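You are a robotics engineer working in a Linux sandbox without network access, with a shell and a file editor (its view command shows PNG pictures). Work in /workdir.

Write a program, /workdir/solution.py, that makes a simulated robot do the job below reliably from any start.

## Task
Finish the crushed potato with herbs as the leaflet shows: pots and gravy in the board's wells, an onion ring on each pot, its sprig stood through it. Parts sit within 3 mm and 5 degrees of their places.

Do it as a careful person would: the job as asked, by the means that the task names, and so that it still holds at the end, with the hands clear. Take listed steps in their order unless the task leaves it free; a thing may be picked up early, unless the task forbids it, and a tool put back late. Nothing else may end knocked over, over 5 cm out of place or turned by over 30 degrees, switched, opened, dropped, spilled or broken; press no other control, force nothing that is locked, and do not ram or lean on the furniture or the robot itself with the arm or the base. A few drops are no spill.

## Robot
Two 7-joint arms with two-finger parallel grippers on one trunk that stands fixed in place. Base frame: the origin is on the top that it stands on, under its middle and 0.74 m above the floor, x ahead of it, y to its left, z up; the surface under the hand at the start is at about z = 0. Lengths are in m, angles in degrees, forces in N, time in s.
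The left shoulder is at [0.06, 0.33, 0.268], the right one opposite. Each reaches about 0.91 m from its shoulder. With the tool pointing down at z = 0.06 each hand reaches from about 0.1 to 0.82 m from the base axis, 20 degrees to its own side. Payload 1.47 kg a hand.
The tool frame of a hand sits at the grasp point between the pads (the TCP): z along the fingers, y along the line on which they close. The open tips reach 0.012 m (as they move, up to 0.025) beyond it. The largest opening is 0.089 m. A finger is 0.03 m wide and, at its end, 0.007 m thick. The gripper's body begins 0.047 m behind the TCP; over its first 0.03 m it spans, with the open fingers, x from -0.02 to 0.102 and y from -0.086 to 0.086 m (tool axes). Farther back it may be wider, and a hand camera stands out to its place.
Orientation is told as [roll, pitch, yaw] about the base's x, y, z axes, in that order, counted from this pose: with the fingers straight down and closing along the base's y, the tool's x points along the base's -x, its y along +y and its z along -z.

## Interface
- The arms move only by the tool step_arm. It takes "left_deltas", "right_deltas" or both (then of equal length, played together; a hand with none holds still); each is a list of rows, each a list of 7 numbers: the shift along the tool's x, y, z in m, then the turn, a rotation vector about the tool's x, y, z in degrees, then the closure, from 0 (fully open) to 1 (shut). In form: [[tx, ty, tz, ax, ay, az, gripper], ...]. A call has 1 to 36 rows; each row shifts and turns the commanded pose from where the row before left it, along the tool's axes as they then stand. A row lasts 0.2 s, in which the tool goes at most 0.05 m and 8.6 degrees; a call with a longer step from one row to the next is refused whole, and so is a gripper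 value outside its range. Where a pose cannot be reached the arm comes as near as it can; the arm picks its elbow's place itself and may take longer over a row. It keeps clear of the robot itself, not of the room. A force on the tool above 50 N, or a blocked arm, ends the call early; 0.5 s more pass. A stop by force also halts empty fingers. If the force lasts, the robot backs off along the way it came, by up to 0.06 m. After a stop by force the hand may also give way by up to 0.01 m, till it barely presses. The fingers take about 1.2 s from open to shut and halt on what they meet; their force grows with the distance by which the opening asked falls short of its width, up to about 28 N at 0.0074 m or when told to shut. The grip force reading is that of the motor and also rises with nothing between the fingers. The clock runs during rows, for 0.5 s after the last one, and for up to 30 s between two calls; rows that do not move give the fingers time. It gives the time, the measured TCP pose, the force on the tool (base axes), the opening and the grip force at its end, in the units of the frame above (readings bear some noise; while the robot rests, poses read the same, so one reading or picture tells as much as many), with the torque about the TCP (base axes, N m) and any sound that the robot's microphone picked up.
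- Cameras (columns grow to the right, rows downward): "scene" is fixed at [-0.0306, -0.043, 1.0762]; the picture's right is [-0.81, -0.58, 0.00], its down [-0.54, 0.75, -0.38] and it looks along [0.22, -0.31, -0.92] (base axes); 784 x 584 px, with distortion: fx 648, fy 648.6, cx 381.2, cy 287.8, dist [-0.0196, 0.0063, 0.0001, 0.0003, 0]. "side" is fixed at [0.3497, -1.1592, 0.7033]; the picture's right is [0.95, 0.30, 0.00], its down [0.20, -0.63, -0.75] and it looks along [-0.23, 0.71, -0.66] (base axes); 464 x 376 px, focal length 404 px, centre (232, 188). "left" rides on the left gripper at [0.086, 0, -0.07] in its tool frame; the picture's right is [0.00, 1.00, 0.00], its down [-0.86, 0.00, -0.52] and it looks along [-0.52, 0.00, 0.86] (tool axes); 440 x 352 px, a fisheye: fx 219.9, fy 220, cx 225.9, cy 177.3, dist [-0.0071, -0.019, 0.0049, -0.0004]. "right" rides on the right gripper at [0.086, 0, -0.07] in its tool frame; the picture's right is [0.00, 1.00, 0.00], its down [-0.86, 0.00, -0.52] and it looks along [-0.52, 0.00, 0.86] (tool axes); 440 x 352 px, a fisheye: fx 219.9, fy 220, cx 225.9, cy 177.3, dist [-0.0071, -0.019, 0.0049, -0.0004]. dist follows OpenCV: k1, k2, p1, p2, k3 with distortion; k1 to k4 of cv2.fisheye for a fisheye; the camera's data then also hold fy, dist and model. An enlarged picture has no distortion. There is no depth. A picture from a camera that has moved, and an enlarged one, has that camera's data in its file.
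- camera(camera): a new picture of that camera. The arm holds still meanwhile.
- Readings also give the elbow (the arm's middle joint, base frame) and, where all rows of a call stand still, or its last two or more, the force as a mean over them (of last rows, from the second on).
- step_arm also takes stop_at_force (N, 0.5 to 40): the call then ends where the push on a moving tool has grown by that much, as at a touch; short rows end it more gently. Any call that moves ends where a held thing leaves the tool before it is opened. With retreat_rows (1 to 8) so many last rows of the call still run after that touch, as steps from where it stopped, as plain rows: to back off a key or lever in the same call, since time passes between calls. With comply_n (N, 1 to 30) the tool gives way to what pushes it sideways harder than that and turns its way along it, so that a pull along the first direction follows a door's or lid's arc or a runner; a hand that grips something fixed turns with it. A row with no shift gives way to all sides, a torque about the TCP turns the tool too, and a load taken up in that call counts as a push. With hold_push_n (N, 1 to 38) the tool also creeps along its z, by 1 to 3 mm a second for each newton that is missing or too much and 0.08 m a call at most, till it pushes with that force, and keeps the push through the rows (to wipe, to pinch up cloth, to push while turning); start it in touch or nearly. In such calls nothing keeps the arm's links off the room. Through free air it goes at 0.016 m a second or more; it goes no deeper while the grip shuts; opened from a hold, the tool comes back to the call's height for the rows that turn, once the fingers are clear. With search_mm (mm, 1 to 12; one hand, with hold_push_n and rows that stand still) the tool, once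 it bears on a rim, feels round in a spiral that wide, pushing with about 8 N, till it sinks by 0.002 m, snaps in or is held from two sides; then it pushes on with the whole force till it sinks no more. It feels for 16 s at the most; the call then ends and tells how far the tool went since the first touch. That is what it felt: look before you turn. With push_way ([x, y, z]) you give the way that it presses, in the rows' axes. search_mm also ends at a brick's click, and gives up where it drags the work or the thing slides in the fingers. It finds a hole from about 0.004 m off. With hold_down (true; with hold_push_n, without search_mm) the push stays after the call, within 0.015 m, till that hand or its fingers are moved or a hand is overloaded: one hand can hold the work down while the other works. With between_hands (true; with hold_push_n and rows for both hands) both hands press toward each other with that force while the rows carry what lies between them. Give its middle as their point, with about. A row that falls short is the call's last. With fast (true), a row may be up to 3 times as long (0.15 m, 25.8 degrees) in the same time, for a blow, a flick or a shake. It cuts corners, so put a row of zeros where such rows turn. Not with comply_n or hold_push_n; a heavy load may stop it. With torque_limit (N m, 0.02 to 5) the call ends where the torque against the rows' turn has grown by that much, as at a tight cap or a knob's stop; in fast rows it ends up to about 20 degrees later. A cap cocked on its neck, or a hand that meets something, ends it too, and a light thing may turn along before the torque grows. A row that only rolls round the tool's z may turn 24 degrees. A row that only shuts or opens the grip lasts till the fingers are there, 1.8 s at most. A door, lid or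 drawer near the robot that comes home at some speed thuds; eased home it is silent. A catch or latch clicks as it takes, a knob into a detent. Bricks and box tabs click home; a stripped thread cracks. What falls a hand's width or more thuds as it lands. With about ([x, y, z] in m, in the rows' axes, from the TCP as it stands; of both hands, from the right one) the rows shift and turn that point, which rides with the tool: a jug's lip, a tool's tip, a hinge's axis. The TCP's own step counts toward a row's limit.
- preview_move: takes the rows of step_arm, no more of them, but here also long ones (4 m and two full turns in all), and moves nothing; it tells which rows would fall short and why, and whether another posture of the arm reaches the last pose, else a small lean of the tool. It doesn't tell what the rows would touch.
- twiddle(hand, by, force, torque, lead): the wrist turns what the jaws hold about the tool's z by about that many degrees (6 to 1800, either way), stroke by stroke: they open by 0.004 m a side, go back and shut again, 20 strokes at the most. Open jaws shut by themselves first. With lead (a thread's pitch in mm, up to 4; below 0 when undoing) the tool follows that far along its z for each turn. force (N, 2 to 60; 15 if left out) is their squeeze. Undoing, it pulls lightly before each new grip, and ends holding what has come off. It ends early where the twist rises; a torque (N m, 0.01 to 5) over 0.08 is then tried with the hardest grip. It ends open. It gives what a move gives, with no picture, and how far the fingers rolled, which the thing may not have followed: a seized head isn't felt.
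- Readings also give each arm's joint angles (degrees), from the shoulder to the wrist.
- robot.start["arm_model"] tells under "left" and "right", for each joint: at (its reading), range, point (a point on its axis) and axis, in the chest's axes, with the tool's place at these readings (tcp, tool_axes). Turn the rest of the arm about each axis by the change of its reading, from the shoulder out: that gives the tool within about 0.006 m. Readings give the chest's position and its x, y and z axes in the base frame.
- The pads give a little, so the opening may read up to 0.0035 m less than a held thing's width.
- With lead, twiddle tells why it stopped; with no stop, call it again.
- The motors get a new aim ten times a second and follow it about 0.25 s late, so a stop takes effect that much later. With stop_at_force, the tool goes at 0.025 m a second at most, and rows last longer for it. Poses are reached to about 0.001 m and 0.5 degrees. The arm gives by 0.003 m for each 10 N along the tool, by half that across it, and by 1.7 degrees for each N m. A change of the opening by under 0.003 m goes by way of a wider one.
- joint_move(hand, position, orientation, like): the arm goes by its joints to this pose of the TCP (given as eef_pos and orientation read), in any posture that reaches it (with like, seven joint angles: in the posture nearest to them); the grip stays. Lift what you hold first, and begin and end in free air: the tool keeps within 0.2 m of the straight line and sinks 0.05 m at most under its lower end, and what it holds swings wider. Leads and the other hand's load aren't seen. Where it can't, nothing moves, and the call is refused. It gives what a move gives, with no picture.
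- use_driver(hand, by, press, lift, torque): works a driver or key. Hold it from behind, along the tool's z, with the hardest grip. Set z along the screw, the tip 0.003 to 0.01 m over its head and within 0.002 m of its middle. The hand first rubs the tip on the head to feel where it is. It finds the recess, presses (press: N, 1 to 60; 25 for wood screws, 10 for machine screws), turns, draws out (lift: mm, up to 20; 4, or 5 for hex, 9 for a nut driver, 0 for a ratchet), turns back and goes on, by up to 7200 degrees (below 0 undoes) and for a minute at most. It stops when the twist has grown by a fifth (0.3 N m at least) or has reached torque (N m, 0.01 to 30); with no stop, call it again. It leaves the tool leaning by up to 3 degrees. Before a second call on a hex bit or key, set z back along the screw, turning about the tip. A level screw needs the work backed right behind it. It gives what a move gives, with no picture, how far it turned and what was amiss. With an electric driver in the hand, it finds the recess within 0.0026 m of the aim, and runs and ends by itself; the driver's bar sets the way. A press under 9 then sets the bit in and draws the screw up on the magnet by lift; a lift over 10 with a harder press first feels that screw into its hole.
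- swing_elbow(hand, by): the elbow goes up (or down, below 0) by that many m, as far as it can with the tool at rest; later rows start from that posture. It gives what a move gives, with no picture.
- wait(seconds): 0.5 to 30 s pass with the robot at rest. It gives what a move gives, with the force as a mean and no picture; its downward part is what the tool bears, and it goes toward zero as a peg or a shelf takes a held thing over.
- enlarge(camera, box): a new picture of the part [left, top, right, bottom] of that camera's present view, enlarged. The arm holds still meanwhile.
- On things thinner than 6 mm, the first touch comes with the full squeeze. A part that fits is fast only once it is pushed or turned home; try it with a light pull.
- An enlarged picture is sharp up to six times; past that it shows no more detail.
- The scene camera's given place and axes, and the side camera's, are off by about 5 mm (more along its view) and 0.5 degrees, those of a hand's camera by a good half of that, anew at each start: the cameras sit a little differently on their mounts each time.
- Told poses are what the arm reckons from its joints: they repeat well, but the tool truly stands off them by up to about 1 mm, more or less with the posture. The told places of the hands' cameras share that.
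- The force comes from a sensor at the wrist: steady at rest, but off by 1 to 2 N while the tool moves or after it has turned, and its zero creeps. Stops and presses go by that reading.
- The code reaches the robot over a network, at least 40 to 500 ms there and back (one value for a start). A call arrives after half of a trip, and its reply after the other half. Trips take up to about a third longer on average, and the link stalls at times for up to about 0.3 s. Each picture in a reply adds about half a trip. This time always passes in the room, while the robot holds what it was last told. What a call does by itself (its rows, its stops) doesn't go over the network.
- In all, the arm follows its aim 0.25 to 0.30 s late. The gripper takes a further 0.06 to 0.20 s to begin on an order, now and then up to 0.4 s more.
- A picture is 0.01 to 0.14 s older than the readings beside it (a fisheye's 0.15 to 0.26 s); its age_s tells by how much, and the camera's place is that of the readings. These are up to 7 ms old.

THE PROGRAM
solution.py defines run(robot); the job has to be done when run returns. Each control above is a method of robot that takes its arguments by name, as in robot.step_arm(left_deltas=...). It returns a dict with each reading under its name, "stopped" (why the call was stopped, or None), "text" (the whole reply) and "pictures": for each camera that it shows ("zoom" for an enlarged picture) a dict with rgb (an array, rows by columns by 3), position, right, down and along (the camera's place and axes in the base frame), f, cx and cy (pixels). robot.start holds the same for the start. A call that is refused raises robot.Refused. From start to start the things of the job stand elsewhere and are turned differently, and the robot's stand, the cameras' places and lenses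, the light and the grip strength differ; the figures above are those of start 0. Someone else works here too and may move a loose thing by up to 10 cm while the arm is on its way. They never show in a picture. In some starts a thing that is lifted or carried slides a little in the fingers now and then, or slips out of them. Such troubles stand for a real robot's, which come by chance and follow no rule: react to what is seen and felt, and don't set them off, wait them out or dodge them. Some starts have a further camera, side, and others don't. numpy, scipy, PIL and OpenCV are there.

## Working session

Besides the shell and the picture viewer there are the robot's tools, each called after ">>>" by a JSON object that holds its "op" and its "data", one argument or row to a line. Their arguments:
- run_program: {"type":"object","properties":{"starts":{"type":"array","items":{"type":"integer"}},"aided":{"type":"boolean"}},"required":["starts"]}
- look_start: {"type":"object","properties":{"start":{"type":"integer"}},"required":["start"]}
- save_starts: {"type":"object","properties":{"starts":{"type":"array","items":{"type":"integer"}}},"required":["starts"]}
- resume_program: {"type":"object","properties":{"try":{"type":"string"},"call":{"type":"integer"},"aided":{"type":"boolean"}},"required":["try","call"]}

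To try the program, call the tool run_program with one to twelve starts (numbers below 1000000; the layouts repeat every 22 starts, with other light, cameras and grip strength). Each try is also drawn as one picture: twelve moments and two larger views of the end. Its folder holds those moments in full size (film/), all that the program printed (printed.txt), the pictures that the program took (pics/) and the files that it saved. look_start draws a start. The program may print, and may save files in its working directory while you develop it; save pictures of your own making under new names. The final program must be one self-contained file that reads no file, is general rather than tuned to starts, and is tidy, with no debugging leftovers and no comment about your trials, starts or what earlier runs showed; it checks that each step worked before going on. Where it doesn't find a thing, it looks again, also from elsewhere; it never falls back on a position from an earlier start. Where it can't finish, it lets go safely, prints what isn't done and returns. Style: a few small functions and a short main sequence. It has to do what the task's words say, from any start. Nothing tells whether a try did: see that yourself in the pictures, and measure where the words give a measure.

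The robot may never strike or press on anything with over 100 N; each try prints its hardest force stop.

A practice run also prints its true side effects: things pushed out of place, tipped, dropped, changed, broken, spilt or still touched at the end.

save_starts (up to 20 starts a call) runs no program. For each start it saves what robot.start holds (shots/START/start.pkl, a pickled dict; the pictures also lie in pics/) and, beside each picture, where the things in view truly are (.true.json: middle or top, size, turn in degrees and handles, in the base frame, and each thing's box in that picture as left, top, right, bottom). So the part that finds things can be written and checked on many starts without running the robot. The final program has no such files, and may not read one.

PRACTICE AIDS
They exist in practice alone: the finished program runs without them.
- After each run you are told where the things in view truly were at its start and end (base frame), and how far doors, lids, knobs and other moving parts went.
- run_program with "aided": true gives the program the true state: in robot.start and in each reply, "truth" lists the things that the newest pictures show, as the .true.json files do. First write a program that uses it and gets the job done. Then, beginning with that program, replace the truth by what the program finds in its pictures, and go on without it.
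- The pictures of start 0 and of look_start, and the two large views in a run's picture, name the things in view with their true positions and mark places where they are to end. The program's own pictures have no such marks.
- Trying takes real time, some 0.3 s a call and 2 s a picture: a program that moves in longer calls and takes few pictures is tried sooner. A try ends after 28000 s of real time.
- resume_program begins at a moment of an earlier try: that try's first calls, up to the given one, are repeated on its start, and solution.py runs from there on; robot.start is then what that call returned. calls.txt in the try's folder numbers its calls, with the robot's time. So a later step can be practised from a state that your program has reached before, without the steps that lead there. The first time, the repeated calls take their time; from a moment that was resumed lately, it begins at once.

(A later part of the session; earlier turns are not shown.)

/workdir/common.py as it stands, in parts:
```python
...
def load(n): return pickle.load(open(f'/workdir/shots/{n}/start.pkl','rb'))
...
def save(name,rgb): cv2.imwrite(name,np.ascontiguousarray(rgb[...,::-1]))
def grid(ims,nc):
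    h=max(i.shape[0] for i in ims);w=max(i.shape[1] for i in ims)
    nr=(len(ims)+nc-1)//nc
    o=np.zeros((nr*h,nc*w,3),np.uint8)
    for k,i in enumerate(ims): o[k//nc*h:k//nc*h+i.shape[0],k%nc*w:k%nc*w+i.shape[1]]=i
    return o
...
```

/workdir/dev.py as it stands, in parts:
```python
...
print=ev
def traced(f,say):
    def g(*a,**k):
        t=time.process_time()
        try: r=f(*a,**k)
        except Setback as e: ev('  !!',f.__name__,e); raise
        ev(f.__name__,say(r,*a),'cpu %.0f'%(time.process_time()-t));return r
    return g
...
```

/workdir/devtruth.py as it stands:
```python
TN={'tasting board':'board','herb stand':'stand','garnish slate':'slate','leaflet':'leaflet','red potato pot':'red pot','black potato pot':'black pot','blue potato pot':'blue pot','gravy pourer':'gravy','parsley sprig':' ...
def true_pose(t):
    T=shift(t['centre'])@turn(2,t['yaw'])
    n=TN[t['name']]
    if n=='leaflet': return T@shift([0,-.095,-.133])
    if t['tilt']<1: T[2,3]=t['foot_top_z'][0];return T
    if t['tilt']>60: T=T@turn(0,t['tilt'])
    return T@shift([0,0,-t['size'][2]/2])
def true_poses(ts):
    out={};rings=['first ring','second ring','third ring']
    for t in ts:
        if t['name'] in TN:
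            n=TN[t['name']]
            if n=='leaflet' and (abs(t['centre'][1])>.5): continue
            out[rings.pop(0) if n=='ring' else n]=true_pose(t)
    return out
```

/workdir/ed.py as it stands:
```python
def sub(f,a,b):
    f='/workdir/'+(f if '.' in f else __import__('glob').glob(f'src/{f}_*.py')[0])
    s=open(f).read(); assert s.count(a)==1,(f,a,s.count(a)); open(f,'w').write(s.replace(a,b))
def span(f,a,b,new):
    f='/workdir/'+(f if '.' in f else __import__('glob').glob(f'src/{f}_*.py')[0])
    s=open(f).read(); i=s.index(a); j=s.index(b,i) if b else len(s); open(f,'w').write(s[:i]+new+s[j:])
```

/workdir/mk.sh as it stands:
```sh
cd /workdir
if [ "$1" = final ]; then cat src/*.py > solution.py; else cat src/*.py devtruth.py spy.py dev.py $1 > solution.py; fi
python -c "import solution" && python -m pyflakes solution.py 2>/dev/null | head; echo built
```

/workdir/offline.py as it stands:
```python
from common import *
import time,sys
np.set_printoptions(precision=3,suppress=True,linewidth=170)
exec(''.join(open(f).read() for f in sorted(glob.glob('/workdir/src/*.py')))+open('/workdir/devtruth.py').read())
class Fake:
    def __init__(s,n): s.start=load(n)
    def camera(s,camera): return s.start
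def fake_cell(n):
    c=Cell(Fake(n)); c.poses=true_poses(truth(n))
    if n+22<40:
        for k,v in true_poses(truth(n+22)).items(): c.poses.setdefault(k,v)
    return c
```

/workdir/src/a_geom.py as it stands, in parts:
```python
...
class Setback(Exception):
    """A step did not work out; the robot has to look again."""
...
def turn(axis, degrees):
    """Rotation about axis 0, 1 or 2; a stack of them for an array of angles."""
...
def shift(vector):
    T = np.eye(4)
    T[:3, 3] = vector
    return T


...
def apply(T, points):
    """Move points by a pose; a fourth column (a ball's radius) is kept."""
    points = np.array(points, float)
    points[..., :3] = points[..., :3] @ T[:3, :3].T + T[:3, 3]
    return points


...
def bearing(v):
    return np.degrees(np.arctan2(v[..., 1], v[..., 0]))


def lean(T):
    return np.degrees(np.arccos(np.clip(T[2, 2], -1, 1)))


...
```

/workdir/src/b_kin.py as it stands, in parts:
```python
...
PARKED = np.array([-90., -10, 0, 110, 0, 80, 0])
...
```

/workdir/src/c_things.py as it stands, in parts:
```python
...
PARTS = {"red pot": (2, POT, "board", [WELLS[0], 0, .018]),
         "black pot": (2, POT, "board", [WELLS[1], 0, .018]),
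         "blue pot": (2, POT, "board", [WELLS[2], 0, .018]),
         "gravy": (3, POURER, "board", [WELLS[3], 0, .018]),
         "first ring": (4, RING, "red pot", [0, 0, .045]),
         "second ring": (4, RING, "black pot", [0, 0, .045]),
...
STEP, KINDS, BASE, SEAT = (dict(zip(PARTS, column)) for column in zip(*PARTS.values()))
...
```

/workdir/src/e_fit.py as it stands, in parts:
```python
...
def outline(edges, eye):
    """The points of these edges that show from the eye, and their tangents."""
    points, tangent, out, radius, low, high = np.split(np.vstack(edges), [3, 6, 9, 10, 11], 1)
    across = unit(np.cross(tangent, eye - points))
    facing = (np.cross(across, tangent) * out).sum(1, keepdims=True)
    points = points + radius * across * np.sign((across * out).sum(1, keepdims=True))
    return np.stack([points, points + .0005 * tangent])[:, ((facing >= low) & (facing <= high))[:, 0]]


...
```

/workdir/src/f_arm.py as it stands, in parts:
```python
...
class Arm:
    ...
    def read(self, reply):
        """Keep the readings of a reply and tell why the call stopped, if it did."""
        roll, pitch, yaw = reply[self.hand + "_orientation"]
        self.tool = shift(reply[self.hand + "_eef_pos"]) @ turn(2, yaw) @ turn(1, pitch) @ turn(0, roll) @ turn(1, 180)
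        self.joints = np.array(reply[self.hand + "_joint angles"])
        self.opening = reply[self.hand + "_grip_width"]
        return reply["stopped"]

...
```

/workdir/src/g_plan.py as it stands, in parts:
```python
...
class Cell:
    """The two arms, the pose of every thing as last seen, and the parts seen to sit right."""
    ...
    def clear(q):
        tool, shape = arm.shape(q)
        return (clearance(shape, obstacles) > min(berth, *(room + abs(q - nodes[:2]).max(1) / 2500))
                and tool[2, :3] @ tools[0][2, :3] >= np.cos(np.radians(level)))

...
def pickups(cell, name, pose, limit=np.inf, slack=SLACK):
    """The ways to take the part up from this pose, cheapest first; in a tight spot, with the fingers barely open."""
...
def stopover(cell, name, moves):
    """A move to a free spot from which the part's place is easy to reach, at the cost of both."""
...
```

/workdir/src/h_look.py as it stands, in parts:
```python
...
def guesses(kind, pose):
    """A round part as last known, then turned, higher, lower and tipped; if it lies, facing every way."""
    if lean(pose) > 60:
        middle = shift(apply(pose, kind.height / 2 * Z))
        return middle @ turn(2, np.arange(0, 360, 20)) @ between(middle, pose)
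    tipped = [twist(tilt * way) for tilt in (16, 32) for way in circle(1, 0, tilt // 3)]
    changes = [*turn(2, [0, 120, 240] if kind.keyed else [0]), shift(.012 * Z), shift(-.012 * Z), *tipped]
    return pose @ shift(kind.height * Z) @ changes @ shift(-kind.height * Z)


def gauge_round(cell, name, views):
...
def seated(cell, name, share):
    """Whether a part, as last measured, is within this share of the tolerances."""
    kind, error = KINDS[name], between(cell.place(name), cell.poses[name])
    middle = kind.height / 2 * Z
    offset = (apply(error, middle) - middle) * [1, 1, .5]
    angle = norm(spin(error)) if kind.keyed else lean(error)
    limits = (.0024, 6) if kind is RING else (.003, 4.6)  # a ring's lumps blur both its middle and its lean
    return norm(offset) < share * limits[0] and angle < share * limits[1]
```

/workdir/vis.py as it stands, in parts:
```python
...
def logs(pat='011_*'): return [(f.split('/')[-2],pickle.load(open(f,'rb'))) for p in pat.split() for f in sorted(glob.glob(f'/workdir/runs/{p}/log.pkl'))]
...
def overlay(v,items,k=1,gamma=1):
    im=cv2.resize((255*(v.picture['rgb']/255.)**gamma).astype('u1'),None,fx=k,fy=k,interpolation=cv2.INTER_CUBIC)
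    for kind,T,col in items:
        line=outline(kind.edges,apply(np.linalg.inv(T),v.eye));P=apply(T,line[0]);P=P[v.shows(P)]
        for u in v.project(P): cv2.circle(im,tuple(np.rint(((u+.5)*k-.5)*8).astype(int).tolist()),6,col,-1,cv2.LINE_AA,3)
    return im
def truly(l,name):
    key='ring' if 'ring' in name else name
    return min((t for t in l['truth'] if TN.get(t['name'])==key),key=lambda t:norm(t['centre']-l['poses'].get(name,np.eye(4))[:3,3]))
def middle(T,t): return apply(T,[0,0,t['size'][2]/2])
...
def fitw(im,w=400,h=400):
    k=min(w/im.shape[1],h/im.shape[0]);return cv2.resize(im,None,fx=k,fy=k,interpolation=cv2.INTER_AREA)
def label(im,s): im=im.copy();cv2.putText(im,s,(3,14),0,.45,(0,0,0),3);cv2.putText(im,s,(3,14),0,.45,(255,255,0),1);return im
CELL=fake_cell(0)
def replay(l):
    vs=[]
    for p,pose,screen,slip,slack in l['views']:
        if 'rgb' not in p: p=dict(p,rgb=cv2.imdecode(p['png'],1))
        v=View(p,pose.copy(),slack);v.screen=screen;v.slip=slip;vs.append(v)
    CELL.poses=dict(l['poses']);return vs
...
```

View /workdir/o.png

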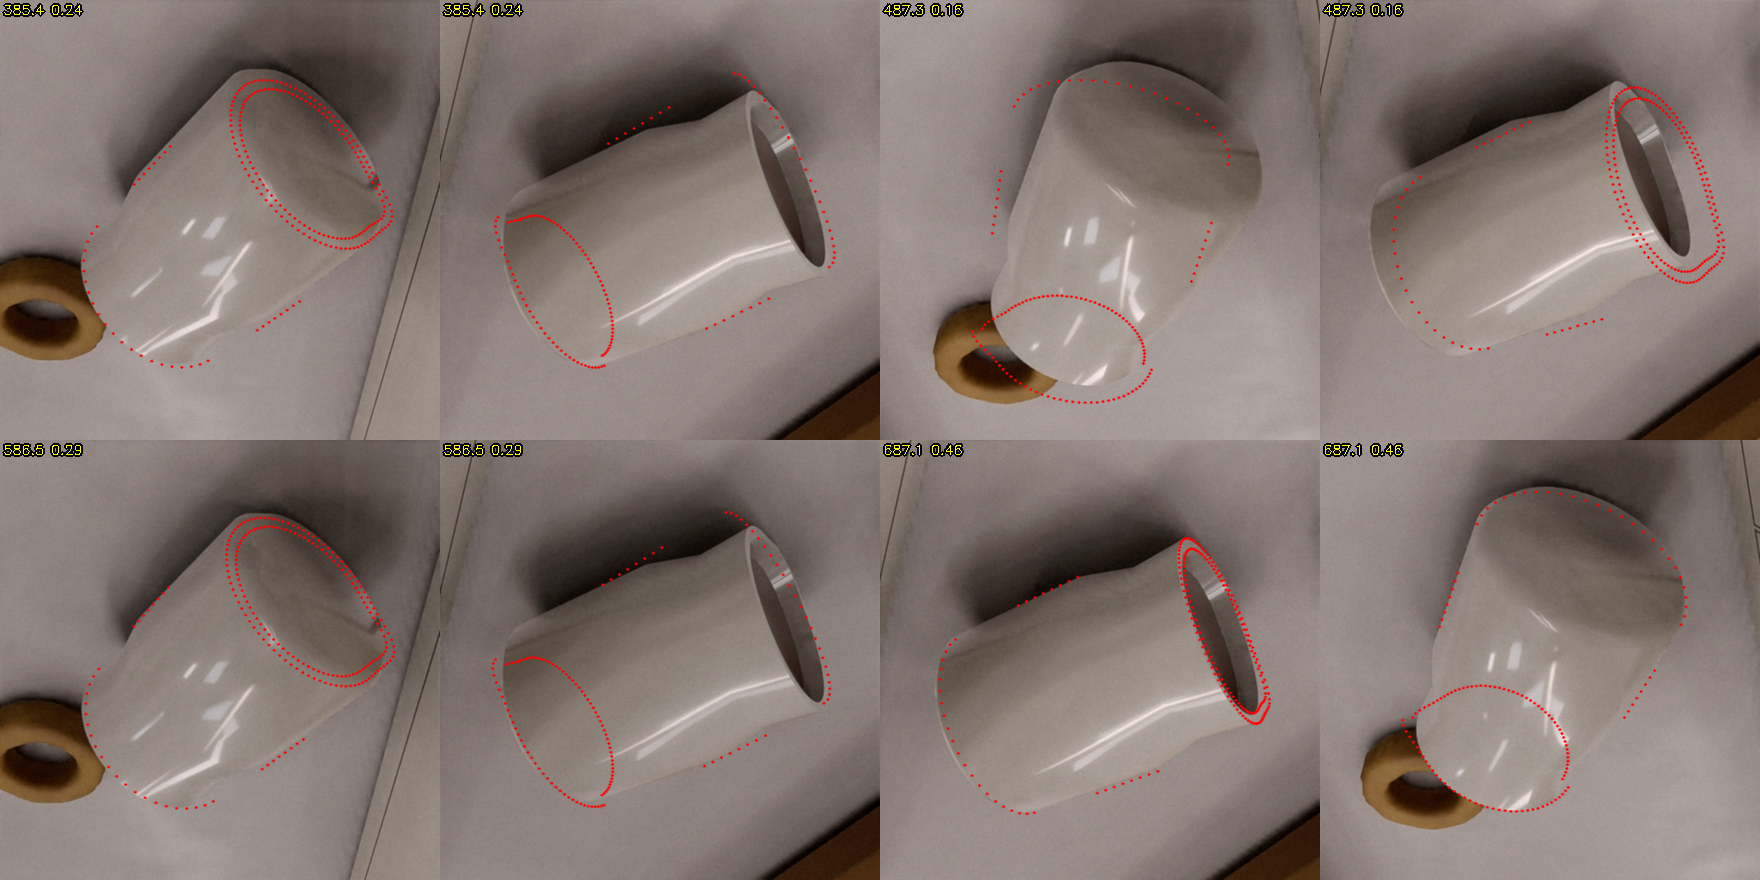

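```bash
cd /workdir && cat > e1.py <<'E'
from ed import *
span('e','''    points = points + radius * across''','''def trace''','''    inside = ((out * points)[:, :2].sum(1) < 0) & (eye[2] < points[:, 2])  # a hollow seen from beneath
    points = points + radius * across * np.sign((across * out).sum(1, keepdims=True))
    return np.stack([points, points + .0005 * tangent])[:, ((facing >= low) & (facing <= high))[:, 0] & ~inside]


''')
span('h','''        middle = shift(apply(pose, kind.height / 2 * Z))''','''    tipped = [''','''        middle = kind.height / 2 * Z
        return shift(apply(pose, middle)) @ turn(2, np.arange(0, 360, 15)) @ turn(1, 90) @ shift(-middle)
''')
E
python e1.py; cat > t1.py <<'E'
exec(open('vis.py').read())
ims=[]
import itertools
_m=measure;S=[]
def measure(*a,**k): S.append(_m(*a,**k));return S[-1]
for pat,name,t0,t1 in [('036_start104','gravy',0,700),('034_start97','blue pot',270,275)]:
  (n,L),=logs(pat)
  for t,G in itertools.groupby([l for l in L if l['name']==name and t0<l['t']<t1],key=lambda l:l['t']):
    l=next(G);vs=replay(l);S.clear();sh=gauge_round(CELL,name,vs);T=CELL.poses[name];tr=truly(l,name)
    print([int(100*s) for s in S],'err',(1e3*(middle(T,tr)-tr['centre'])).round(1),bearing(T[:3,2]).round(),lean(T).round())
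    for v in vs: ims.append(label(fitw(overlay(v,[(KINDS[name],T,(255,0,0))],1,1),330,330),f"{t} {sh:.2f}"))
save('o.png',grid(ims,4))
E
python t1.py
```

```text
[17, 12, 11, 24, 34, 25, 14, 8, 6, 5, 10, 12, 10, 11, 15, 18, 48, 51, 9, 14, 10, 16, 14, 13] err [ 0.7 -0.2 -2.2] -121.0 91.0
[6, 3, 7, 23, 22, 20, 6, 4, 2, 10, 3, 2, 1, 4, 6, 48, 52, 52, 10, 12, 9, 13, 9, 8] err [-0.7  0.5 -1.1] -120.0 90.0
[16, 17, 15, 20, 30, 28, 18, 8, 7, 8, 8, 13, 14, 11, 14, 51, 51, 20, 15, 17, 9, 15, 13, 18] err [-0.5  0.6 -0.8] -120.0 90.0
[10, 5, 6, 14, 28, 17, 6, 3, 4, 10, 4, 4, 3, 2, 8, 22, 46, 53, 3, 4, 13, 15, 8, 9] err [-0.5  0.4 -1. ] -120.0 90.0
[8, 7, 9, 15, 20, 24, 19, 19, 18, 70, 61, 60, 19, 12, 15, 20, 27, 21, 17, 13, 9, 13, 43, 20] err [ 0.7  0.1 -0.3] 159.0 93.0
```

View /workdir/o.png

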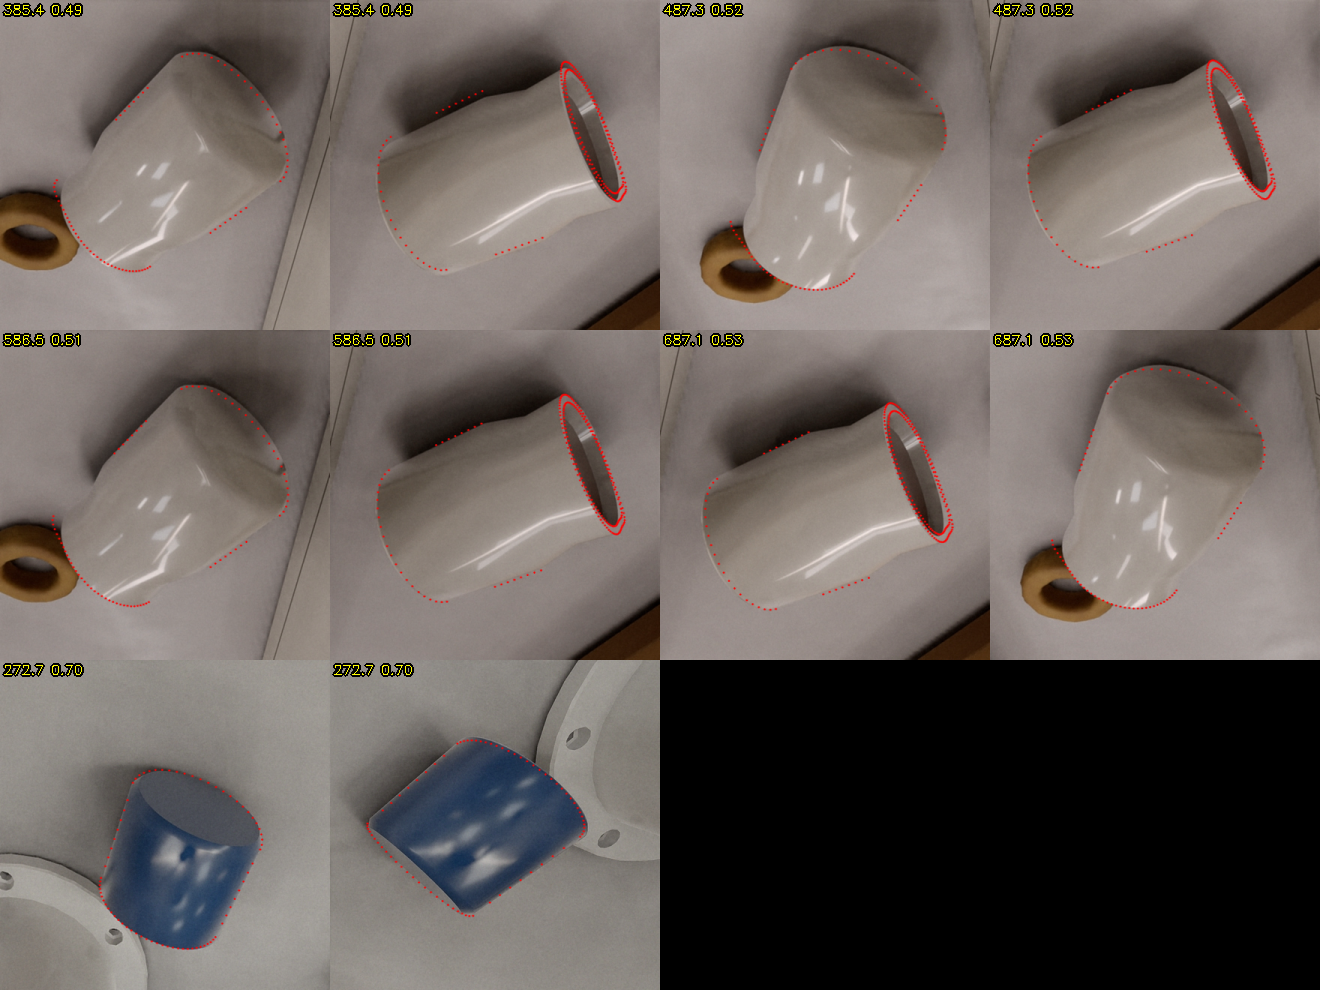

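```bash
cd /workdir && bash mk.sh
```

```text
built
```

>>> {"op": "resume_program", "data": {
  "try": "035_start108",
  "call": 592,
  "aided": true
}}

```text
start 108: the program ran to its end; ended at 2968 s after 825 calls; force stops 0; side effects: none; picture: runs/037_start108/film.png
truly, at the start (base frame, m): tasting board middle [0.249, -0.322, 0.015], turned -81.0 degrees; red potato pot middle [0.064, -0.116, 0.023], turned 84.0 degrees; onion ring middle [0.216, -0.635, 0.011], turned 12.0 degrees; parsley sprig middle [0.461, -0.728, 0.017], turned -90.0 degrees; black potato pot middle [0.12, -0.017, 0.023], turned -74.0 degrees; onion ring middle [0.4, -0.409, 0.006], turned 24.0 degrees; purple basil sprig middle [0.157, -0.604, 0.016], turned -4.0 degrees; blue potato pot middle [0.399, -0.27, 0.023], turned 82.0 degrees; onion ring middle [0.474, -0.641, 0.006], turned -101.0 degrees; rosemary sprig middle [0.358, -0.593, 0.058], turned -90.0 degrees; gravy pourer middle [0.398, -0.025, 0.03], turned -98.0 degrees; garnish slate middle [0.258, -0.647, 0.003], turned -98.0 degrees; herb stand middle [0.357, -0.65, 0.014], turned -90.0 degrees; leaflet middle [0.574, -0.341, 0.133], turned -91.0 degrees
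truly, at the end (base frame, m): tasting board middle [0.249, -0.322, 0.015], turned -81.0 degrees; red potato pot middle [0.23, -0.199, 0.041], turned 98.0 degrees; onion ring middle [0.246, -0.291, 0.069], turned 58.0 degrees; parsley sprig middle [0.231, -0.201, 0.079], turned -68.0 degrees; black potato pot middle [0.245, -0.287, 0.041], turned -111.0 degrees; onion ring middle [0.23, -0.2, 0.069], turned 124.0 degrees; purple basil sprig middle [0.245, -0.289, 0.081], turned -97.0 degrees; blue potato pot middle [0.257, -0.376, 0.041], turned -53.0 degrees; onion ring middle [0.257, -0.377, 0.069], turned -44.0 degrees; rosemary sprig middle [0.255, -0.377, 0.09], turned -61.0 degrees; gravy pourer middle [0.27, -0.46, 0.048], turned -81.0 degrees; garnish slate middle [0.258, -0.647, 0.003], turned -98.0 degrees; steel cross middle [0.274, 0.575, 0.009], turned -82.0 degrees; herb stand middle [0.357, -0.65, 0.014], turned -90.0 degrees
```

```bash
cd /workdir && cut -c1-150 runs/037_start108/events.txt | head -30
```

```text
 1179 find_all [] WRONG [blue pot off 42 tilt 0 z 41] cpu 16
 1179 choose_move red pot right 2.3 True cpu 1
 1204 inspect right red pot seat [ 1.4 0.1 -0.4] lean 0.0 yaw 48.7 | err [ 0.6 -1.1 -0.9] tilt 0.0 share 0.34 cpu 13
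 1204 choose_move black pot right 8.4 True cpu 1
 1204 choose_move blue pot None inf True cpu 1
 1224 inspect right black pot seat [0.7 2.1 0.2] lean 0.0 yaw 78.6 | err [ 0.4 -2.1 -0.4] tilt 0.0 share 0.20 cpu 17
 1224 choose_move blue pot None inf True cpu 1
 1247  !! inspect the blue pot is not where it was
 1247 Setback: the blue pot is not where it was
 1302 find_all [third ring]  [] cpu 15
 1355 find_all [third ring]  [] cpu 23
 1355 Setback: not found: third ring
 1416 find_all [first ring third ring]  [] cpu 12
 1466 find_all [third ring]  [] cpu 25
 1466 Setback: not found: third ring
 1528 find_all [third ring]  [] cpu 11
 1577 find_all [third ring]  [] cpu 26
 1577 Setback: not found: third ring
 1643 find_all [first ring third ring]  [] cpu 12
 1697 find_all [third ring]  [] cpu 24
 1697 Setback: not found: third ring
 1762 find_all [first ring third ring]  [] cpu 12
 1812 find_all [first ring third ring]  [] cpu 28
 1812 Setback: not found: first ring third ring
 1878 find_all [third ring]  [] cpu 13
 1930 find_all [first ring third ring]  [] cpu 22
 1930 Setback: not found: first ring third ring
 1990 find_all [third ring]  [] cpu 17
 2046 find_all [third ring] WRONG [gravy off 12 tilt 0 z 48] cpu 19
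 2046 Setback: not found: third ring
```

```bash
cd /workdir && python - <<'E'
import pickle
L=pickle.load(open('runs/035_start108/log.pkl','rb'))
l=[l for l in L if l['t']<1135][-1]
open('seed.py','w').write('''
SEED=%r
_init=Cell.__init__
def init(s,r):
    _init(s,r);s.poses={k:np.array(v) for k,v in SEED.items()};s.done=set(PARTS)-{'second ring'}
Cell.__init__=init
'''%{k:v.tolist() for k,v in l['poses'].items()})
E
cat >> dev.py <<'E'
_survey0=survey
def survey(cell):
    k=len(cell.done);STATE['stuck']=STATE.get('stuck',0)+1 if STATE.get('k')==k else 0;STATE['k']=k
    if STATE['stuck']>4: raise Setback('enough')
    _survey0(cell)
E
cat > t1.py <<'E'
exec(open('vis.py').read()+open('seed.py').read())
CELL.poses={k:np.array(v) for k,v in SEED.items()}
for a in CELL.arms: a.joints=PARKED
for n in ('basil','parsley','rosemary'):
    t=time.time();m=stopover(CELL,n,pickups(CELL,n,CELL.poses[n]));print(n,m.cost,m.arm and m.arm.hand,m.arm and m.goal[:3,3],time.time()-t)
E
python t1.py
```

```text
basil 6.719367727150686 right [ 0.445 -0.097  0.027] 14.471044301986694
parsley 6.8604457656129485 right [ 0.445 -0.097  0.027] 17.658167123794556
rosemary 6.504104670815458 right [ 0.457 -0.097  0.027] 8.469582557678223
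```

```bash
cd /workdir && bash mk.sh seed.py
```

```text
built
```

>>> {"op": "resume_program", "data": {
  "try": "035_start108",
  "call": 592,
  "aided": true
}}

```text
start 108: the program ran to its end; ended at 1527 s after 199 calls; force stops 0; side effects: none; picture: runs/038_start108/film.png
truly, at the start (base frame, m): tasting board middle [0.249, -0.322, 0.015], turned -81.0 degrees; red potato pot middle [0.064, -0.116, 0.023], turned 84.0 degrees; onion ring middle [0.216, -0.635, 0.011], turned 12.0 degrees; parsley sprig middle [0.461, -0.728, 0.017], turned -90.0 degrees; black potato pot middle [0.12, -0.017, 0.023], turned -74.0 degrees; onion ring middle [0.4, -0.409, 0.006], turned 24.0 degrees; purple basil sprig middle [0.157, -0.604, 0.016], turned -4.0 degrees; blue potato pot middle [0.399, -0.27, 0.023], turned 82.0 degrees; onion ring middle [0.474, -0.641, 0.006], turned -101.0 degrees; rosemary sprig middle [0.358, -0.593, 0.058], turned -90.0 degrees; gravy pourer middle [0.398, -0.025, 0.03], turned -98.0 degrees; garnish slate middle [0.258, -0.647, 0.003], turned -98.0 degrees; herb stand middle [0.357, -0.65, 0.014], turned -90.0 degrees; leaflet middle [0.574, -0.341, 0.133], turned -91.0 degrees
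truly, at the end (base frame, m): tasting board middle [0.249, -0.322, 0.015], turned -81.0 degrees; red potato pot middle [0.23, -0.199, 0.041], turned 98.0 degrees; onion ring middle [0.245, -0.287, 0.069], turned 13.0 degrees; parsley sprig middle [0.231, -0.201, 0.079], turned -68.0 degrees; black potato pot middle [0.244, -0.287, 0.041], turned -111.0 degrees; onion ring middle [0.23, -0.2, 0.069], turned 124.0 degrees; purple basil sprig middle [0.246, -0.289, 0.081], turned -115.0 degrees; blue potato pot middle [0.257, -0.376, 0.041], turned -53.0 degrees; onion ring middle [0.257, -0.377, 0.069], turned -44.0 degrees; rosemary sprig middle [0.255, -0.378, 0.09], turned -61.0 degrees; gravy pourer middle [0.27, -0.46, 0.048], turned -81.0 degrees; garnish slate middle [0.258, -0.647, 0.003], turned -98.0 degrees; steel cross middle [0.274, 0.575, 0.009], turned -82.0 degrees; herb stand middle [0.357, -0.65, 0.014], turned -90.0 degrees
```

```bash
cd /workdir && cut -c1-150 runs/038_start108/events.txt | head -40
```

```text
 1180 find_all []  [] cpu 6
 1180 choose_move second ring right 5.3 True cpu 1
 1194 inspect right second ring seat [ 4.4 0.4 -0.3] lean 0.0 yaw -0.0 | err [-0.3 -0.3 -0.1] tilt 0.0 share 0.81 cpu 3
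 1214 pick basil 0.032 cpu 0
 1231 lower True -3.9 cpu 0
 1234 put cpu 0
 1234 choose_move second ring right 2.5 True cpu 1
 1252 pick second ring 0.0356 cpu 1
 1254 sight_in_hand True_ at [ 0.244 -0.287 0.132] lean 1 | err [ 0.3 -0.5 0.1] tilt 0.0 share 0.90 cpu 1
 1260 lower True -0.2 cpu 0
 1262 put cpu 1
 1268 inspect right second ring seat [-0.1 -0.2 -0.3] lean 0.0 yaw -44.9 | err [-0.2 -0.7 -0.1] tilt 0.0 share 0.92 cpu 2
 1268 choose_move basil right 2.8 True cpu 2
 1276 inspect right basil at [ 0.443 -0.106 0.015] lean 90 | err [ 0.1 -1. -1. ] tilt 90.0 share 0.99 cpu 2
 1276 choose_move basil right 3.1 True cpu 2
 1292 pick basil 0.0328 cpu 0
 1314 sight_in_hand True_ at [ 0.245 -0.287 0.107] lean 0 | err [-1.2 -0.1 0. ] tilt 0.0 share 0.90 cpu 3
 1322 lower True -0.1 cpu 0
 1328 put cpu 4
 1339 inspect right basil seat [-0.6 -0.1 0. ] lean 4.3 yaw -0.0 | err [-0.5 -0.3 0.3] tilt 3.0 share 0.64 cpu 2
 1339 choose_move basil right 1.0 True cpu 1
 1352 pick basil 0.0328 cpu 0
 1369 sight_in_hand True_ at [ 0.242 -0.288 0.108] lean 1 | err [ 0.4 -0.1 0.5] tilt 1.0 share 0.96 cpu 4
 1377 lower True -0.3 cpu 0
 1383 put cpu 5
 1397 inspect right basil seat [-0.4 -0.4 0. ] lean 3.8 yaw -0.1 | err [-0. -0.7 0.4] tilt 3.0 share 0.53 cpu 3
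 1406 inspect right red pot seat [ 1.2 -0.6 -0.1] lean 0.0 yaw -0.5 | err [-0.3 -2.3 -0.2] tilt 0.0 share 0.22 cpu 17
 1430 inspect right black pot seat [ 0.4 -0.6 -0.7] lean 0.0 yaw -0.4 | err [-0.7 -1.4 -0.8] tilt 0.0 share 0.25 cpu 17
 1450 inspect right blue pot seat [-0.8 -0.2 -0.2] lean 0.0 yaw -0.4 | err [-0.2 -0.3 -0.1] tilt 0.0 share 0.30 cpu 20
 1474 inspect right gravy seat [-0.1 0.2 -0.3] lean 0.0 yaw 0.5 | err [-0.1 -1.2 -0.1] tilt 0.0 share 0.96 cpu 3
 1486 inspect right first ring seat [ 0.8 -0.1 0.3] lean 0.0 yaw -0.0 | err [0.7 0.1 0.8] tilt 0.0 share 0.86 cpu 4
 1493 inspect right second ring seat [-0. 0.2 0. ] lean 0.0 yaw -44.8 | err [-0.8 -0.6 -0.2] tilt 0.0 share 0.81 cpu 3
 1504 inspect right third ring seat [ 1. -0.3 -0.7] lean 0.0 yaw 0.0 | err [-1.2 -0.2 -0.2] tilt 0.0 share 0.91 cpu 3
 1510 inspect right basil seat [-0.4 -0.4 0. ] lean 3.6 yaw -0.1 | err [ 0.1 0.1 -0. ] tilt 3.0 share 0.64 cpu 2
 1516 inspect right parsley seat [-0.6 -0.4 0. ] lean 3.8 yaw -0.1 | err [0.1 0.4 0.5] tilt 2.0 share 0.83 cpu 2
 1522 inspect right rosemary seat [-0.4 0.4 0. ] lean 3.8 yaw 0.1 | err [-1.1 -0.3 0.1] tilt 3.0 share 0.93 cpu 2
 1527 All parts sit in their places.
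```

```bash
cd /workdir && cat runs/02[78]*/events.txt runs/03[4-8]*/events.txt | python -c "
import sys,re,collections,numpy as np
D=collections.defaultdict(list)
for s in sys.stdin:
    m=re.search(r'inspect \w+ (basil|parsley|rosemary) seat .* lean ([\d.]+) .* tilt ([\d.]+)',s)
    if m: D[m[1],float(m[3])].append(float(m[2]))
for k in sorted(D): print(k,len(D[k]),np.percentile(D[k],[0,10,50,90,100]).round(1))
"
```

```text
('basil', 1.0) 2 [2.5 2.5 2.6 2.7 2.7]
('basil', 2.0) 26 [2.5 2.7 3.1 3.6 3.7]
('basil', 3.0) 10 [3.3 3.5 3.8 4.3 4.5]
('basil', 4.0) 4 [3.9 4.1 4.6 4.9 5. ]
('basil', 5.0) 1 [5.2 5.2 5.2 5.2 5.2]
('basil', 7.0) 7 [5.5 5.8 6.5 6.9 7.3]
('parsley', 2.0) 23 [2.4 3.  3.4 3.8 3.8]
('parsley', 3.0) 16 [3.2 3.4 3.8 4.3 4.4]
('parsley', 4.0) 2 [3.7 3.8 4.1 4.4 4.5]
('parsley', 7.0) 3 [6.3 6.4 6.6 6.7 6.7]
('rosemary', 1.0) 2 [2.6 2.6 2.7 2.8 2.8]
('rosemary', 2.0) 33 [2.7 3.  3.2 3.7 4. ]
('rosemary', 3.0) 10 [3.4 3.5 3.6 3.9 3.9]
('rosemary', 4.0) 2 [4.5 4.5 4.6 4.6 4.6]
('rosemary', 5.0) 1 [5.5 5.5 5.5 5.5 5.5]
('rosemary', 6.0) 1 [6.3 6.3 6.3 6.3 6.3]
('rosemary', 7.0) 5 [6.5 6.5 6.7 6.9 6.9]
```

```bash
cd /workdir && bash mk.sh
```

```text
built
```

>>> {"op": "run_program", "data": {
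  "starts": [112,113,114,115,116,117,118,119],
  "aided": true
}}

```text
start 112: the program ran to its end; ended at 1060 s after 541 calls; force stops 0; side effects: none; picture: runs/039_start112/film.png
truly, at the start (base frame, m): tasting board middle [0.262, 0.008, 0.015], turned -91.0 degrees; red potato pot middle [0.423, 0.064, 0.023], turned 79.0 degrees; onion ring middle [0.11, -0.22, 0.006], turned -119.0 degrees; parsley sprig middle [0.169, -0.405, 0.017], turned -13.0 degrees; black potato pot middle [0.336, 0.252, 0.023], turned -64.0 degrees; onion ring middle [0.298, -0.544, 0.006], turned 86.0 degrees; purple basil sprig middle [0.399, -0.156, 0.016], turned 134.0 degrees; blue potato pot middle [0.213, 0.301, 0.023], turned -70.0 degrees; onion ring middle [0.273, -0.352, 0.012], turned 81.0 degrees; rosemary sprig middle [0.385, -0.309, 0.058], turned -90.0 degrees; gravy pourer middle [0.148, 0.084, 0.03], turned -14.0 degrees; herb stand middle [0.385, -0.366, 0.014], turned -90.0 degrees; garnish slate middle [0.267, -0.361, 0.003], turned -94.0 degrees; leaflet middle [0.583, -0.028, 0.133], turned -94.0 degrees
truly, at the end (base frame, m): tasting board middle [0.262, 0.008, 0.015], turned -91.0 degrees; red potato pot middle [0.266, 0.134, 0.041], turned 102.0 degrees; onion ring middle [0.262, -0.047, 0.069], turned 126.0 degrees; parsley sprig middle [0.266, 0.136, 0.079], turned -90.0 degrees; black potato pot middle [0.263, 0.044, 0.041], turned -110.0 degrees; onion ring middle [0.264, 0.045, 0.069], turned -167.0 degrees; purple basil sprig middle [0.262, 0.042, 0.081], turned -106.0 degrees; blue potato pot middle [0.261, -0.046, 0.041], turned -116.0 degrees; onion ring middle [0.266, 0.134, 0.069], turned 152.0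 degrees; rosemary sprig middle [0.259, -0.046, 0.09], turned -13.0 degrees; gravy pourer middle [0.259, -0.131, 0.048], turned -91.0 degrees; sea salt box middle [0.127, -0.835, 0.009], turned -84.0 degrees; gravy stock box middle [0.227, -0.825, 0.009], turned -84.0 degrees; post sleeve middle [0.402, 0.748, 0.101], turned -90.0 degrees; herb rub tin middle [0.327, -0.83, 0.009], turned -90.0 degrees; skewer middle [0.404, 0.873, 0.081], turned -90.0 degrees

start 113: the program ran to its end; ended at 1054 s after 501 calls; force stops 0; side effects: none; picture: runs/039_start113/film.png
truly, at the start (base frame, m): tasting board middle [0.257, 0.05, 0.015], turned -88.0 degrees; red potato pot middle [0.21, 0.385, 0.023], turned 19.0 degrees; onion ring middle [0.168, -0.311, 0.011], turned -63.0 degrees; parsley sprig middle [0.461, -0.103, 0.017], turned -176.0 degrees; black potato pot middle [0.403, 0.166, 0.023], turned -97.0 degrees; onion ring middle [0.389, -0.033, 0.006], turned 86.0 degrees; purple basil sprig middle [0.116, -0.183, 0.016], turned -149.0 degrees; blue potato pot middle [0.408, 0.041, 0.023], turned 63.0 degrees; onion ring middle [0.451, -0.404, 0.006], turned 166.0 degrees; rosemary sprig middle [0.358, -0.193, 0.058], turned -90.0 degrees; gravy pourer middle [0.302, 0.368, 0.03], turned -47.0 degrees; leaflet middle [0.577, 0.17, 0.133], turned -88.0 degrees; herb stand middle [0.357, -0.25, 0.014], turned -90.0 degrees; garnish slate middle [0.225, -0.258, 0.003], turned -105.0 degrees
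truly, at the end (base frame, m): tasting board middle [0.257, 0.05, 0.015], turned -88.0 degrees; red potato pot middle [0.253, 0.176, 0.041], turned 11.0 degrees; onion ring middle [0.258, -0.004, 0.069], turned -27.0 degrees; parsley sprig middle [0.252, 0.174, 0.079], turned -87.0 degrees; black potato pot middle [0.255, 0.085, 0.041], turned -102.0 degrees; onion ring middle [0.256, 0.085, 0.069], turned 88.0 degrees; purple basil sprig middle [0.255, 0.083, 0.081], turned -87.0 degrees; blue potato pot middle [0.257, -0.005, 0.041], turned 76.0 degrees; onion ring middle [0.254, 0.175, 0.069], turned -118.0 degrees; rosemary sprig middle [0.259, -0.006, 0.09], turned -53.0 degrees; gravy pourer middle [0.26, -0.09, 0.048], turned -89.0 degrees; sea salt box middle [0.127, -0.735, 0.009], turned -84.0 degrees; gravy stock box middle [0.227, -0.725, 0.009], turned -84.0 degrees; herb rub tin middle [0.327, -0.73, 0.009], turned -90.0 degrees; post sleeve middle [0.402, 0.848, 0.101], turned -90.0 degrees

start 114: the program ran to its end; ended at 1557 s after 884 calls; force stops 0; side effects: none; picture: runs/039_start114/film.png
truly, at the start (base frame, m): tasting board middle [0.345, 0.156, 0.015], turned -96.0 degrees; red potato pot middle [0.191, 0.307, 0.023], turned 91.0 degrees; onion ring middle [0.227, -0.07, 0.012], turned -115.0 degrees; parsley sprig middle [0.152, -0.167, 0.017], turned -19.0 degrees; black potato pot middle [0.344, 0.395, 0.023], turned -91.0 degrees; onion ring middle [0.309, -0.306, 0.006], turned -55.0 degrees; purple basil sprig middle [0.2, 0.045, 0.016], turned -142.0 degrees; blue potato pot middle [0.207, 0.144, 0.023], turned 110.0 degrees; onion ring middle [0.119, -0.036, 0.006], turned -101.0 degrees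; rosemary sprig middle [0.396, -0.097, 0.058], turned -103.0 degrees; gravy pourer middle [0.214, 0.479, 0.03], turned -122.0 degrees; leaflet middle [0.572, 0.13, 0.133], turned -97.0 degrees; herb stand middle [0.383, -0.152, 0.014], turned -103.0 degrees; garnish slate middle [0.252, -0.147, 0.003], turned -90.0 degrees
truly, at the end (base frame, m): tasting board middle [0.345, 0.156, 0.015], turned -96.0 degrees; red potato pot middle [0.357, 0.281, 0.041], turned 18.0 degrees; onion ring middle [0.341, 0.101, 0.069], turned -73.0 degrees; parsley sprig middle [0.359, 0.28, 0.079], turned 39.0 degrees; black potato pot middle [0.348, 0.191, 0.041], turned 173.0 degrees; onion ring middle [0.356, 0.282, 0.069], turned -29.0 degrees; purple basil sprig middle [0.349, 0.188, 0.081], turned 97.0 degrees; blue potato pot middle [0.341, 0.101, 0.041], turned 89.0 degrees; onion ring middle [0.348, 0.19, 0.069], turned -63.0 degrees; rosemary sprig middle [0.343, 0.1, 0.09], turned -68.0 degrees; gravy pourer middle [0.332, 0.016, 0.048], turned -96.0 degrees; sea salt box middle [0.127, -0.635, 0.009], turned -84.0 degrees; gravy stock box middle [0.227, -0.625, 0.009], turned -84.0 degrees; herb rub tin middle [0.327, -0.63, 0.009], turned -90.0 degrees

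start 115: the program ran to its end; ended at 835 s after 470 calls; force stops 0; side effects: none; picture: runs/039_start115/film.png
truly, at the start (base frame, m): tasting board middle [0.226, -0.337, 0.015], turned 100.0 degrees; red potato pot middle [0.092, -0.075, 0.023], turned -26.0 degrees; onion ring middle [0.43, -0.562, 0.006], turned 93.0 degrees; parsley sprig middle [0.384, -0.475, 0.017], turned 62.0 degrees; black potato pot middle [0.511, -0.011, 0.023], turned -74.0 degrees; onion ring middle [0.378, -0.794, 0.006], turned -106.0 degrees; purple basil sprig middle [0.259, -0.654, 0.022], turned 179.0 degrees; blue potato pot middle [0.234, 0.012, 0.023], turned -161.0 degrees; onion ring middle [0.093, -0.541, 0.006], turned -101.0 degrees; rosemary sprig middle [0.357, -0.61, 0.058], turned -90.0 degrees; gravy pourer middle [0.382, -0.277, 0.03], turned -70.0 degrees; garnish slate middle [0.265, -0.678, 0.003], turned -97.0 degrees; herb stand middle [0.356, -0.667, 0.014], turned -90.0 degrees; leaflet middle [0.584, -0.346, 0.133], turned -86.0 degrees
truly, at the end (base frame, m): tasting board middle [0.226, -0.337, 0.015], turned 100.0 degrees; red potato pot middle [0.248, -0.46, 0.041], turned -37.0 degrees; onion ring middle [0.215, -0.282, 0.069], turned 146.0 degrees; parsley sprig middle [0.248, -0.462, 0.079], turned -110.0 degrees; black potato pot middle [0.232, -0.372, 0.041], turned -104.0 degrees; onion ring middle [0.231, -0.371, 0.069], turned -66.0 degrees; purple basil sprig middle [0.232, -0.374, 0.081], turned -95.0 degrees; blue potato pot middle [0.215, -0.283, 0.041], turned -169.0 degrees; onion ring middle [0.249, -0.46, 0.069], turned -56.0 degrees; rosemary sprig middle [0.216, -0.285, 0.09], turned -48.0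 degrees; gravy pourer middle [0.2, -0.199, 0.048], turned 101.0 degrees; garnish slate middle [0.265, -0.678, 0.003], turned -97.0 degrees; steel cross middle [0.274, 0.575, 0.009], turned -82.0 degrees; herb stand middle [0.356, -0.667, 0.014], turned -90.0 degrees

start 116: the program ran to its end; ended at 807 s after 447 calls; force stops 0; side effects: none; picture: runs/039_start116/film.png
truly, at the start (base frame, m): tasting board middle [0.215, -0.187, 0.015], turned 92.0 degrees; red potato pot middle [0.352, -0.189, 0.023], turned -40.0 degrees; onion ring middle [0.422, -0.551, 0.006], turned -134.0 degrees; parsley sprig middle [0.128, -0.679, 0.017], turned 3.0 degrees; black potato pot middle [0.097, 0.104, 0.023], turned -161.0 degrees; onion ring middle [0.084, -0.56, 0.006], turned -49.0 degrees; purple basil sprig middle [0.241, -0.54, 0.022], turned -88.0 degrees; blue potato pot middle [0.344, 0.022, 0.023], turned -120.0 degrees; onion ring middle [0.411, -0.706, 0.006], turned 94.0 degrees; rosemary sprig middle [0.281, -0.439, 0.058], turned -74.0 degrees; gravy pourer middle [0.19, 0.163, 0.03], turned -35.0 degrees; leaflet middle [0.592, -0.168, 0.133], turned -84.0 degrees; garnish slate middle [0.195, -0.521, 0.003], turned -74.0 degrees; sea salt box middle [0.127, -1.035, 0.009], turned -84.0 degrees; herb stand middle [0.297, -0.494, 0.014], turned -74.0 degrees; gravy stock box middle [0.227, -1.025, 0.009], turned -84.0 degrees
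truly, at the end (base frame, m): tasting board middle [0.215, -0.187, 0.015], turned 92.0 degrees; red potato pot middle [0.219, -0.312, 0.041], turned -66.0 degrees; onion ring middle [0.216, -0.221, 0.069], turned -75.0 degrees; parsley sprig middle [0.22, -0.312, 0.079], turned -164.0 degrees; black potato pot middle [0.216, -0.222, 0.041], turned -131.0 degrees; onion ring middle [0.219, -0.312, 0.069], turned 47.0 degrees; purple basil sprig middle [0.217, -0.223, 0.081], turned -73.0 degrees; blue potato pot middle [0.212, -0.132, 0.041], turned -122.0 degrees; onion ring middle [0.212, -0.132, 0.069], turned 180.0 degrees; rosemary sprig middle [0.213, -0.134, 0.09], turned -5.0 degrees; gravy pourer middle [0.211, -0.048, 0.048], turned 92.0 degrees; steel cross middle [0.274, 0.675, 0.009], turned -82.0 degrees; skewer middle [0.404, 0.713, 0.081], turned -90.0 degrees; garnish slate middle [0.195, -0.521, 0.003], turned -74.0 degrees; sea salt box middle [0.127, -1.035, 0.009], turned -84.0 degrees; skewer middle [0.404, 0.673, 0.081], turned -90.0 degrees

start 117: the program ran to its end; ended at 1002 s after 507 calls; force stops 0; side effects: none; picture: runs/039_start117/film.png
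truly, at the start (base frame, m): tasting board middle [0.282, 0.17, 0.015], turned -90.0 degrees; red potato pot middle [0.195, 0.596, 0.023], turned -69.0 degrees; onion ring middle [0.171, 0.106, 0.006], turned -96.0 degrees; parsley sprig middle [0.381, -0.303, 0.017], turned -124.0 degrees; black potato pot middle [0.44, 0.363, 0.023], turned -153.0 degrees; onion ring middle [0.132, 0.016, 0.006], turned 177.0 degrees; purple basil sprig middle [0.415, -0.055, 0.016], turned -131.0 degrees; blue potato pot middle [0.153, 0.197, 0.023], turned -74.0 degrees; onion ring middle [0.135, -0.238, 0.011], turned -38.0 degrees; rosemary sprig middle [0.346, -0.084, 0.058], turned -87.0 degrees; gravy pourer middle [0.243, 0.484, 0.03], turned 98.0 degrees; leaflet middle [0.599, 0.134, 0.133], turned -92.0 degrees; herb stand middle [0.348, -0.141, 0.014], turned -87.0 degrees; garnish slate middle [0.21, -0.173, 0.003], turned -118.0 degrees
truly, at the end (base frame, m): tasting board middle [0.282, 0.17, 0.015], turned -90.0 degrees; red potato pot middle [0.282, 0.296, 0.041], turned -113.0 degrees; onion ring middle [0.282, 0.205, 0.069], turned -58.0 degrees; parsley sprig middle [0.282, 0.294, 0.079], turned -125.0 degrees; black potato pot middle [0.282, 0.206, 0.041], turned 139.0 degrees; onion ring middle [0.281, 0.296, 0.069], turned -171.0 degrees; purple basil sprig middle [0.283, 0.204, 0.081], turned -93.0 degrees; blue potato pot middle [0.282, 0.115, 0.041], turned -46.0 degrees; onion ring middle [0.281, 0.114, 0.069], turned -68.0 degrees; rosemary sprig middle [0.281, 0.112, 0.09], turned -83.0 degrees; gravy pourer middle [0.282, 0.029, 0.048], turned -90.0 degrees; sea salt box middle [0.127, -0.635, 0.009], turned -84.0 degrees; gravy stock box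 middle [0.227, -0.625, 0.009], turned -84.0 degrees; herb rub tin middle [0.327, -0.63, 0.009], turned -90.0 degrees

start 118: the program ran to its end; ended at 925 s after 501 calls; force stops 0; side effects: none; picture: runs/039_start118/film.png
truly, at the start (base frame, m): tasting board middle [0.298, -0.347, 0.015], turned -124.0 degrees; red potato pot middle [0.103, 0.082, 0.023], turned -25.0 degrees; onion ring middle [0.402, -0.772, 0.006], turned 172.0 degrees; parsley sprig middle [0.099, -0.631, 0.017], turned -30.0 degrees; black potato pot middle [0.313, 0.035, 0.023], turned -170.0 degrees; onion ring middle [0.211, -0.8, 0.006], turned -117.0 degrees; purple basil sprig middle [0.237, -0.647, 0.022], turned 107.0 degrees; blue potato pot middle [0.406, -0.033, 0.023], turned 113.0 degrees; onion ring middle [0.497, -0.605, 0.006], turned -122.0 degrees; rosemary sprig middle [0.348, -0.575, 0.058], turned -91.0 degrees; gravy pourer middle [0.069, -0.214, 0.03], turned -68.0 degrees; garnish slate middle [0.252, -0.647, 0.003], turned -90.0 degrees; leaflet middle [0.565, -0.308, 0.133], turned -90.0 degrees; herb stand middle [0.346, -0.632, 0.014], turned -91.0 degrees
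truly, at the end (base frame, m): tasting board middle [0.298, -0.347, 0.015], turned -124.0 degrees; red potato pot middle [0.369, -0.243, 0.041], turned -66.0 degrees; onion ring middle [0.315, -0.318, 0.069], turned -126.0 degrees; parsley sprig middle [0.366, -0.243, 0.079], turned 43.0 degrees; black potato pot middle [0.317, -0.318, 0.041], turned 151.0 degrees; onion ring middle [0.368, -0.243, 0.069], turned -26.0 degrees; purple basil sprig middle [0.316, -0.32, 0.081], turned -138.0 degrees; blue potato pot middle [0.266, -0.393, 0.041], turned 88.0 degrees; onion ring middle [0.266, -0.392, 0.069], turned -74.0 degrees; rosemary sprig middle [0.266, -0.394, 0.09], turned -92.0 degrees; gravy pourer middle [0.218, -0.463, 0.048], turned -124.0 degrees; garnish slate middle [0.252, -0.647, 0.003], turned -90.0 degrees; steel cross middle [0.274, 0.575, 0.009], turned -82.0 degrees; herb stand middle [0.346, -0.632, 0.014], turned -91.0 degrees

start 119: the program ran to its end; ended at 1132 s after 621 calls; force stops 0; side effects: none; picture: runs/039_start119/film.png
truly, at the start (base frame, m): tasting board middle [0.31, 0.105, 0.015], turned -94.0 degrees; red potato pot middle [0.156, 0.409, 0.023], turned -151.0 degrees; onion ring middle [0.075, -0.167, 0.006], turned -153.0 degrees; parsley sprig middle [0.12, 0.1, 0.017], turned 159.0 degrees; black potato pot middle [0.254, 0.393, 0.023], turned -26.0 degrees; onion ring middle [0.173, -0.029, 0.006], turned -36.0 degrees; purple basil sprig middle [0.307, -0.172, 0.016], turned 16.0 degrees; blue potato pot middle [0.352, 0.425, 0.023], turned -128.0 degrees; onion ring middle [0.451, -0.028, 0.006], turned 164.0 degrees; rosemary sprig middle [0.382, -0.188, 0.058], turned -93.0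 degrees; gravy pourer middle [0.229, 0.544, 0.03], turned -48.0 degrees; leaflet middle [0.603, 0.04, 0.133], turned -85.0 degrees; herb stand middle [0.378, -0.245, 0.014], turned -93.0 degrees; garnish slate middle [0.252, -0.197, 0.003], turned -90.0 degrees
truly, at the end (base frame, m): tasting board middle [0.31, 0.105, 0.015], turned -94.0 degrees; red potato pot middle [0.317, 0.23, 0.041], turned 163.0 degrees; onion ring middle [0.304, 0.051, 0.069], turned -48.0 degrees; parsley sprig middle [0.316, 0.228, 0.079], turned -170.0 degrees; black potato pot middle [0.311, 0.14, 0.041], turned -66.0 degrees; onion ring middle [0.317, 0.23, 0.069], turned -5.0 degrees; purple basil sprig middle [0.311, 0.138, 0.081], turned -96.0 degrees; blue potato pot middle [0.305, 0.051, 0.041], turned 170.0 degrees; onion ring middle [0.31, 0.141, 0.069], turned -179.0 degrees; rosemary sprig middle [0.304, 0.049, 0.09], turned -80.0 degrees; gravy pourer middle [0.3, -0.034, 0.048], turned -92.0 degrees; sea salt box middle [0.127, -0.685, 0.009], turned -84.0 degrees; gravy stock box middle [0.227, -0.675, 0.009], turned -84.0 degrees; herb rub tin middle [0.327, -0.68, 0.009], turned -90.0 degrees; post sleeve middle [0.402, 0.898, 0.101], turned -90.0 degrees
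```

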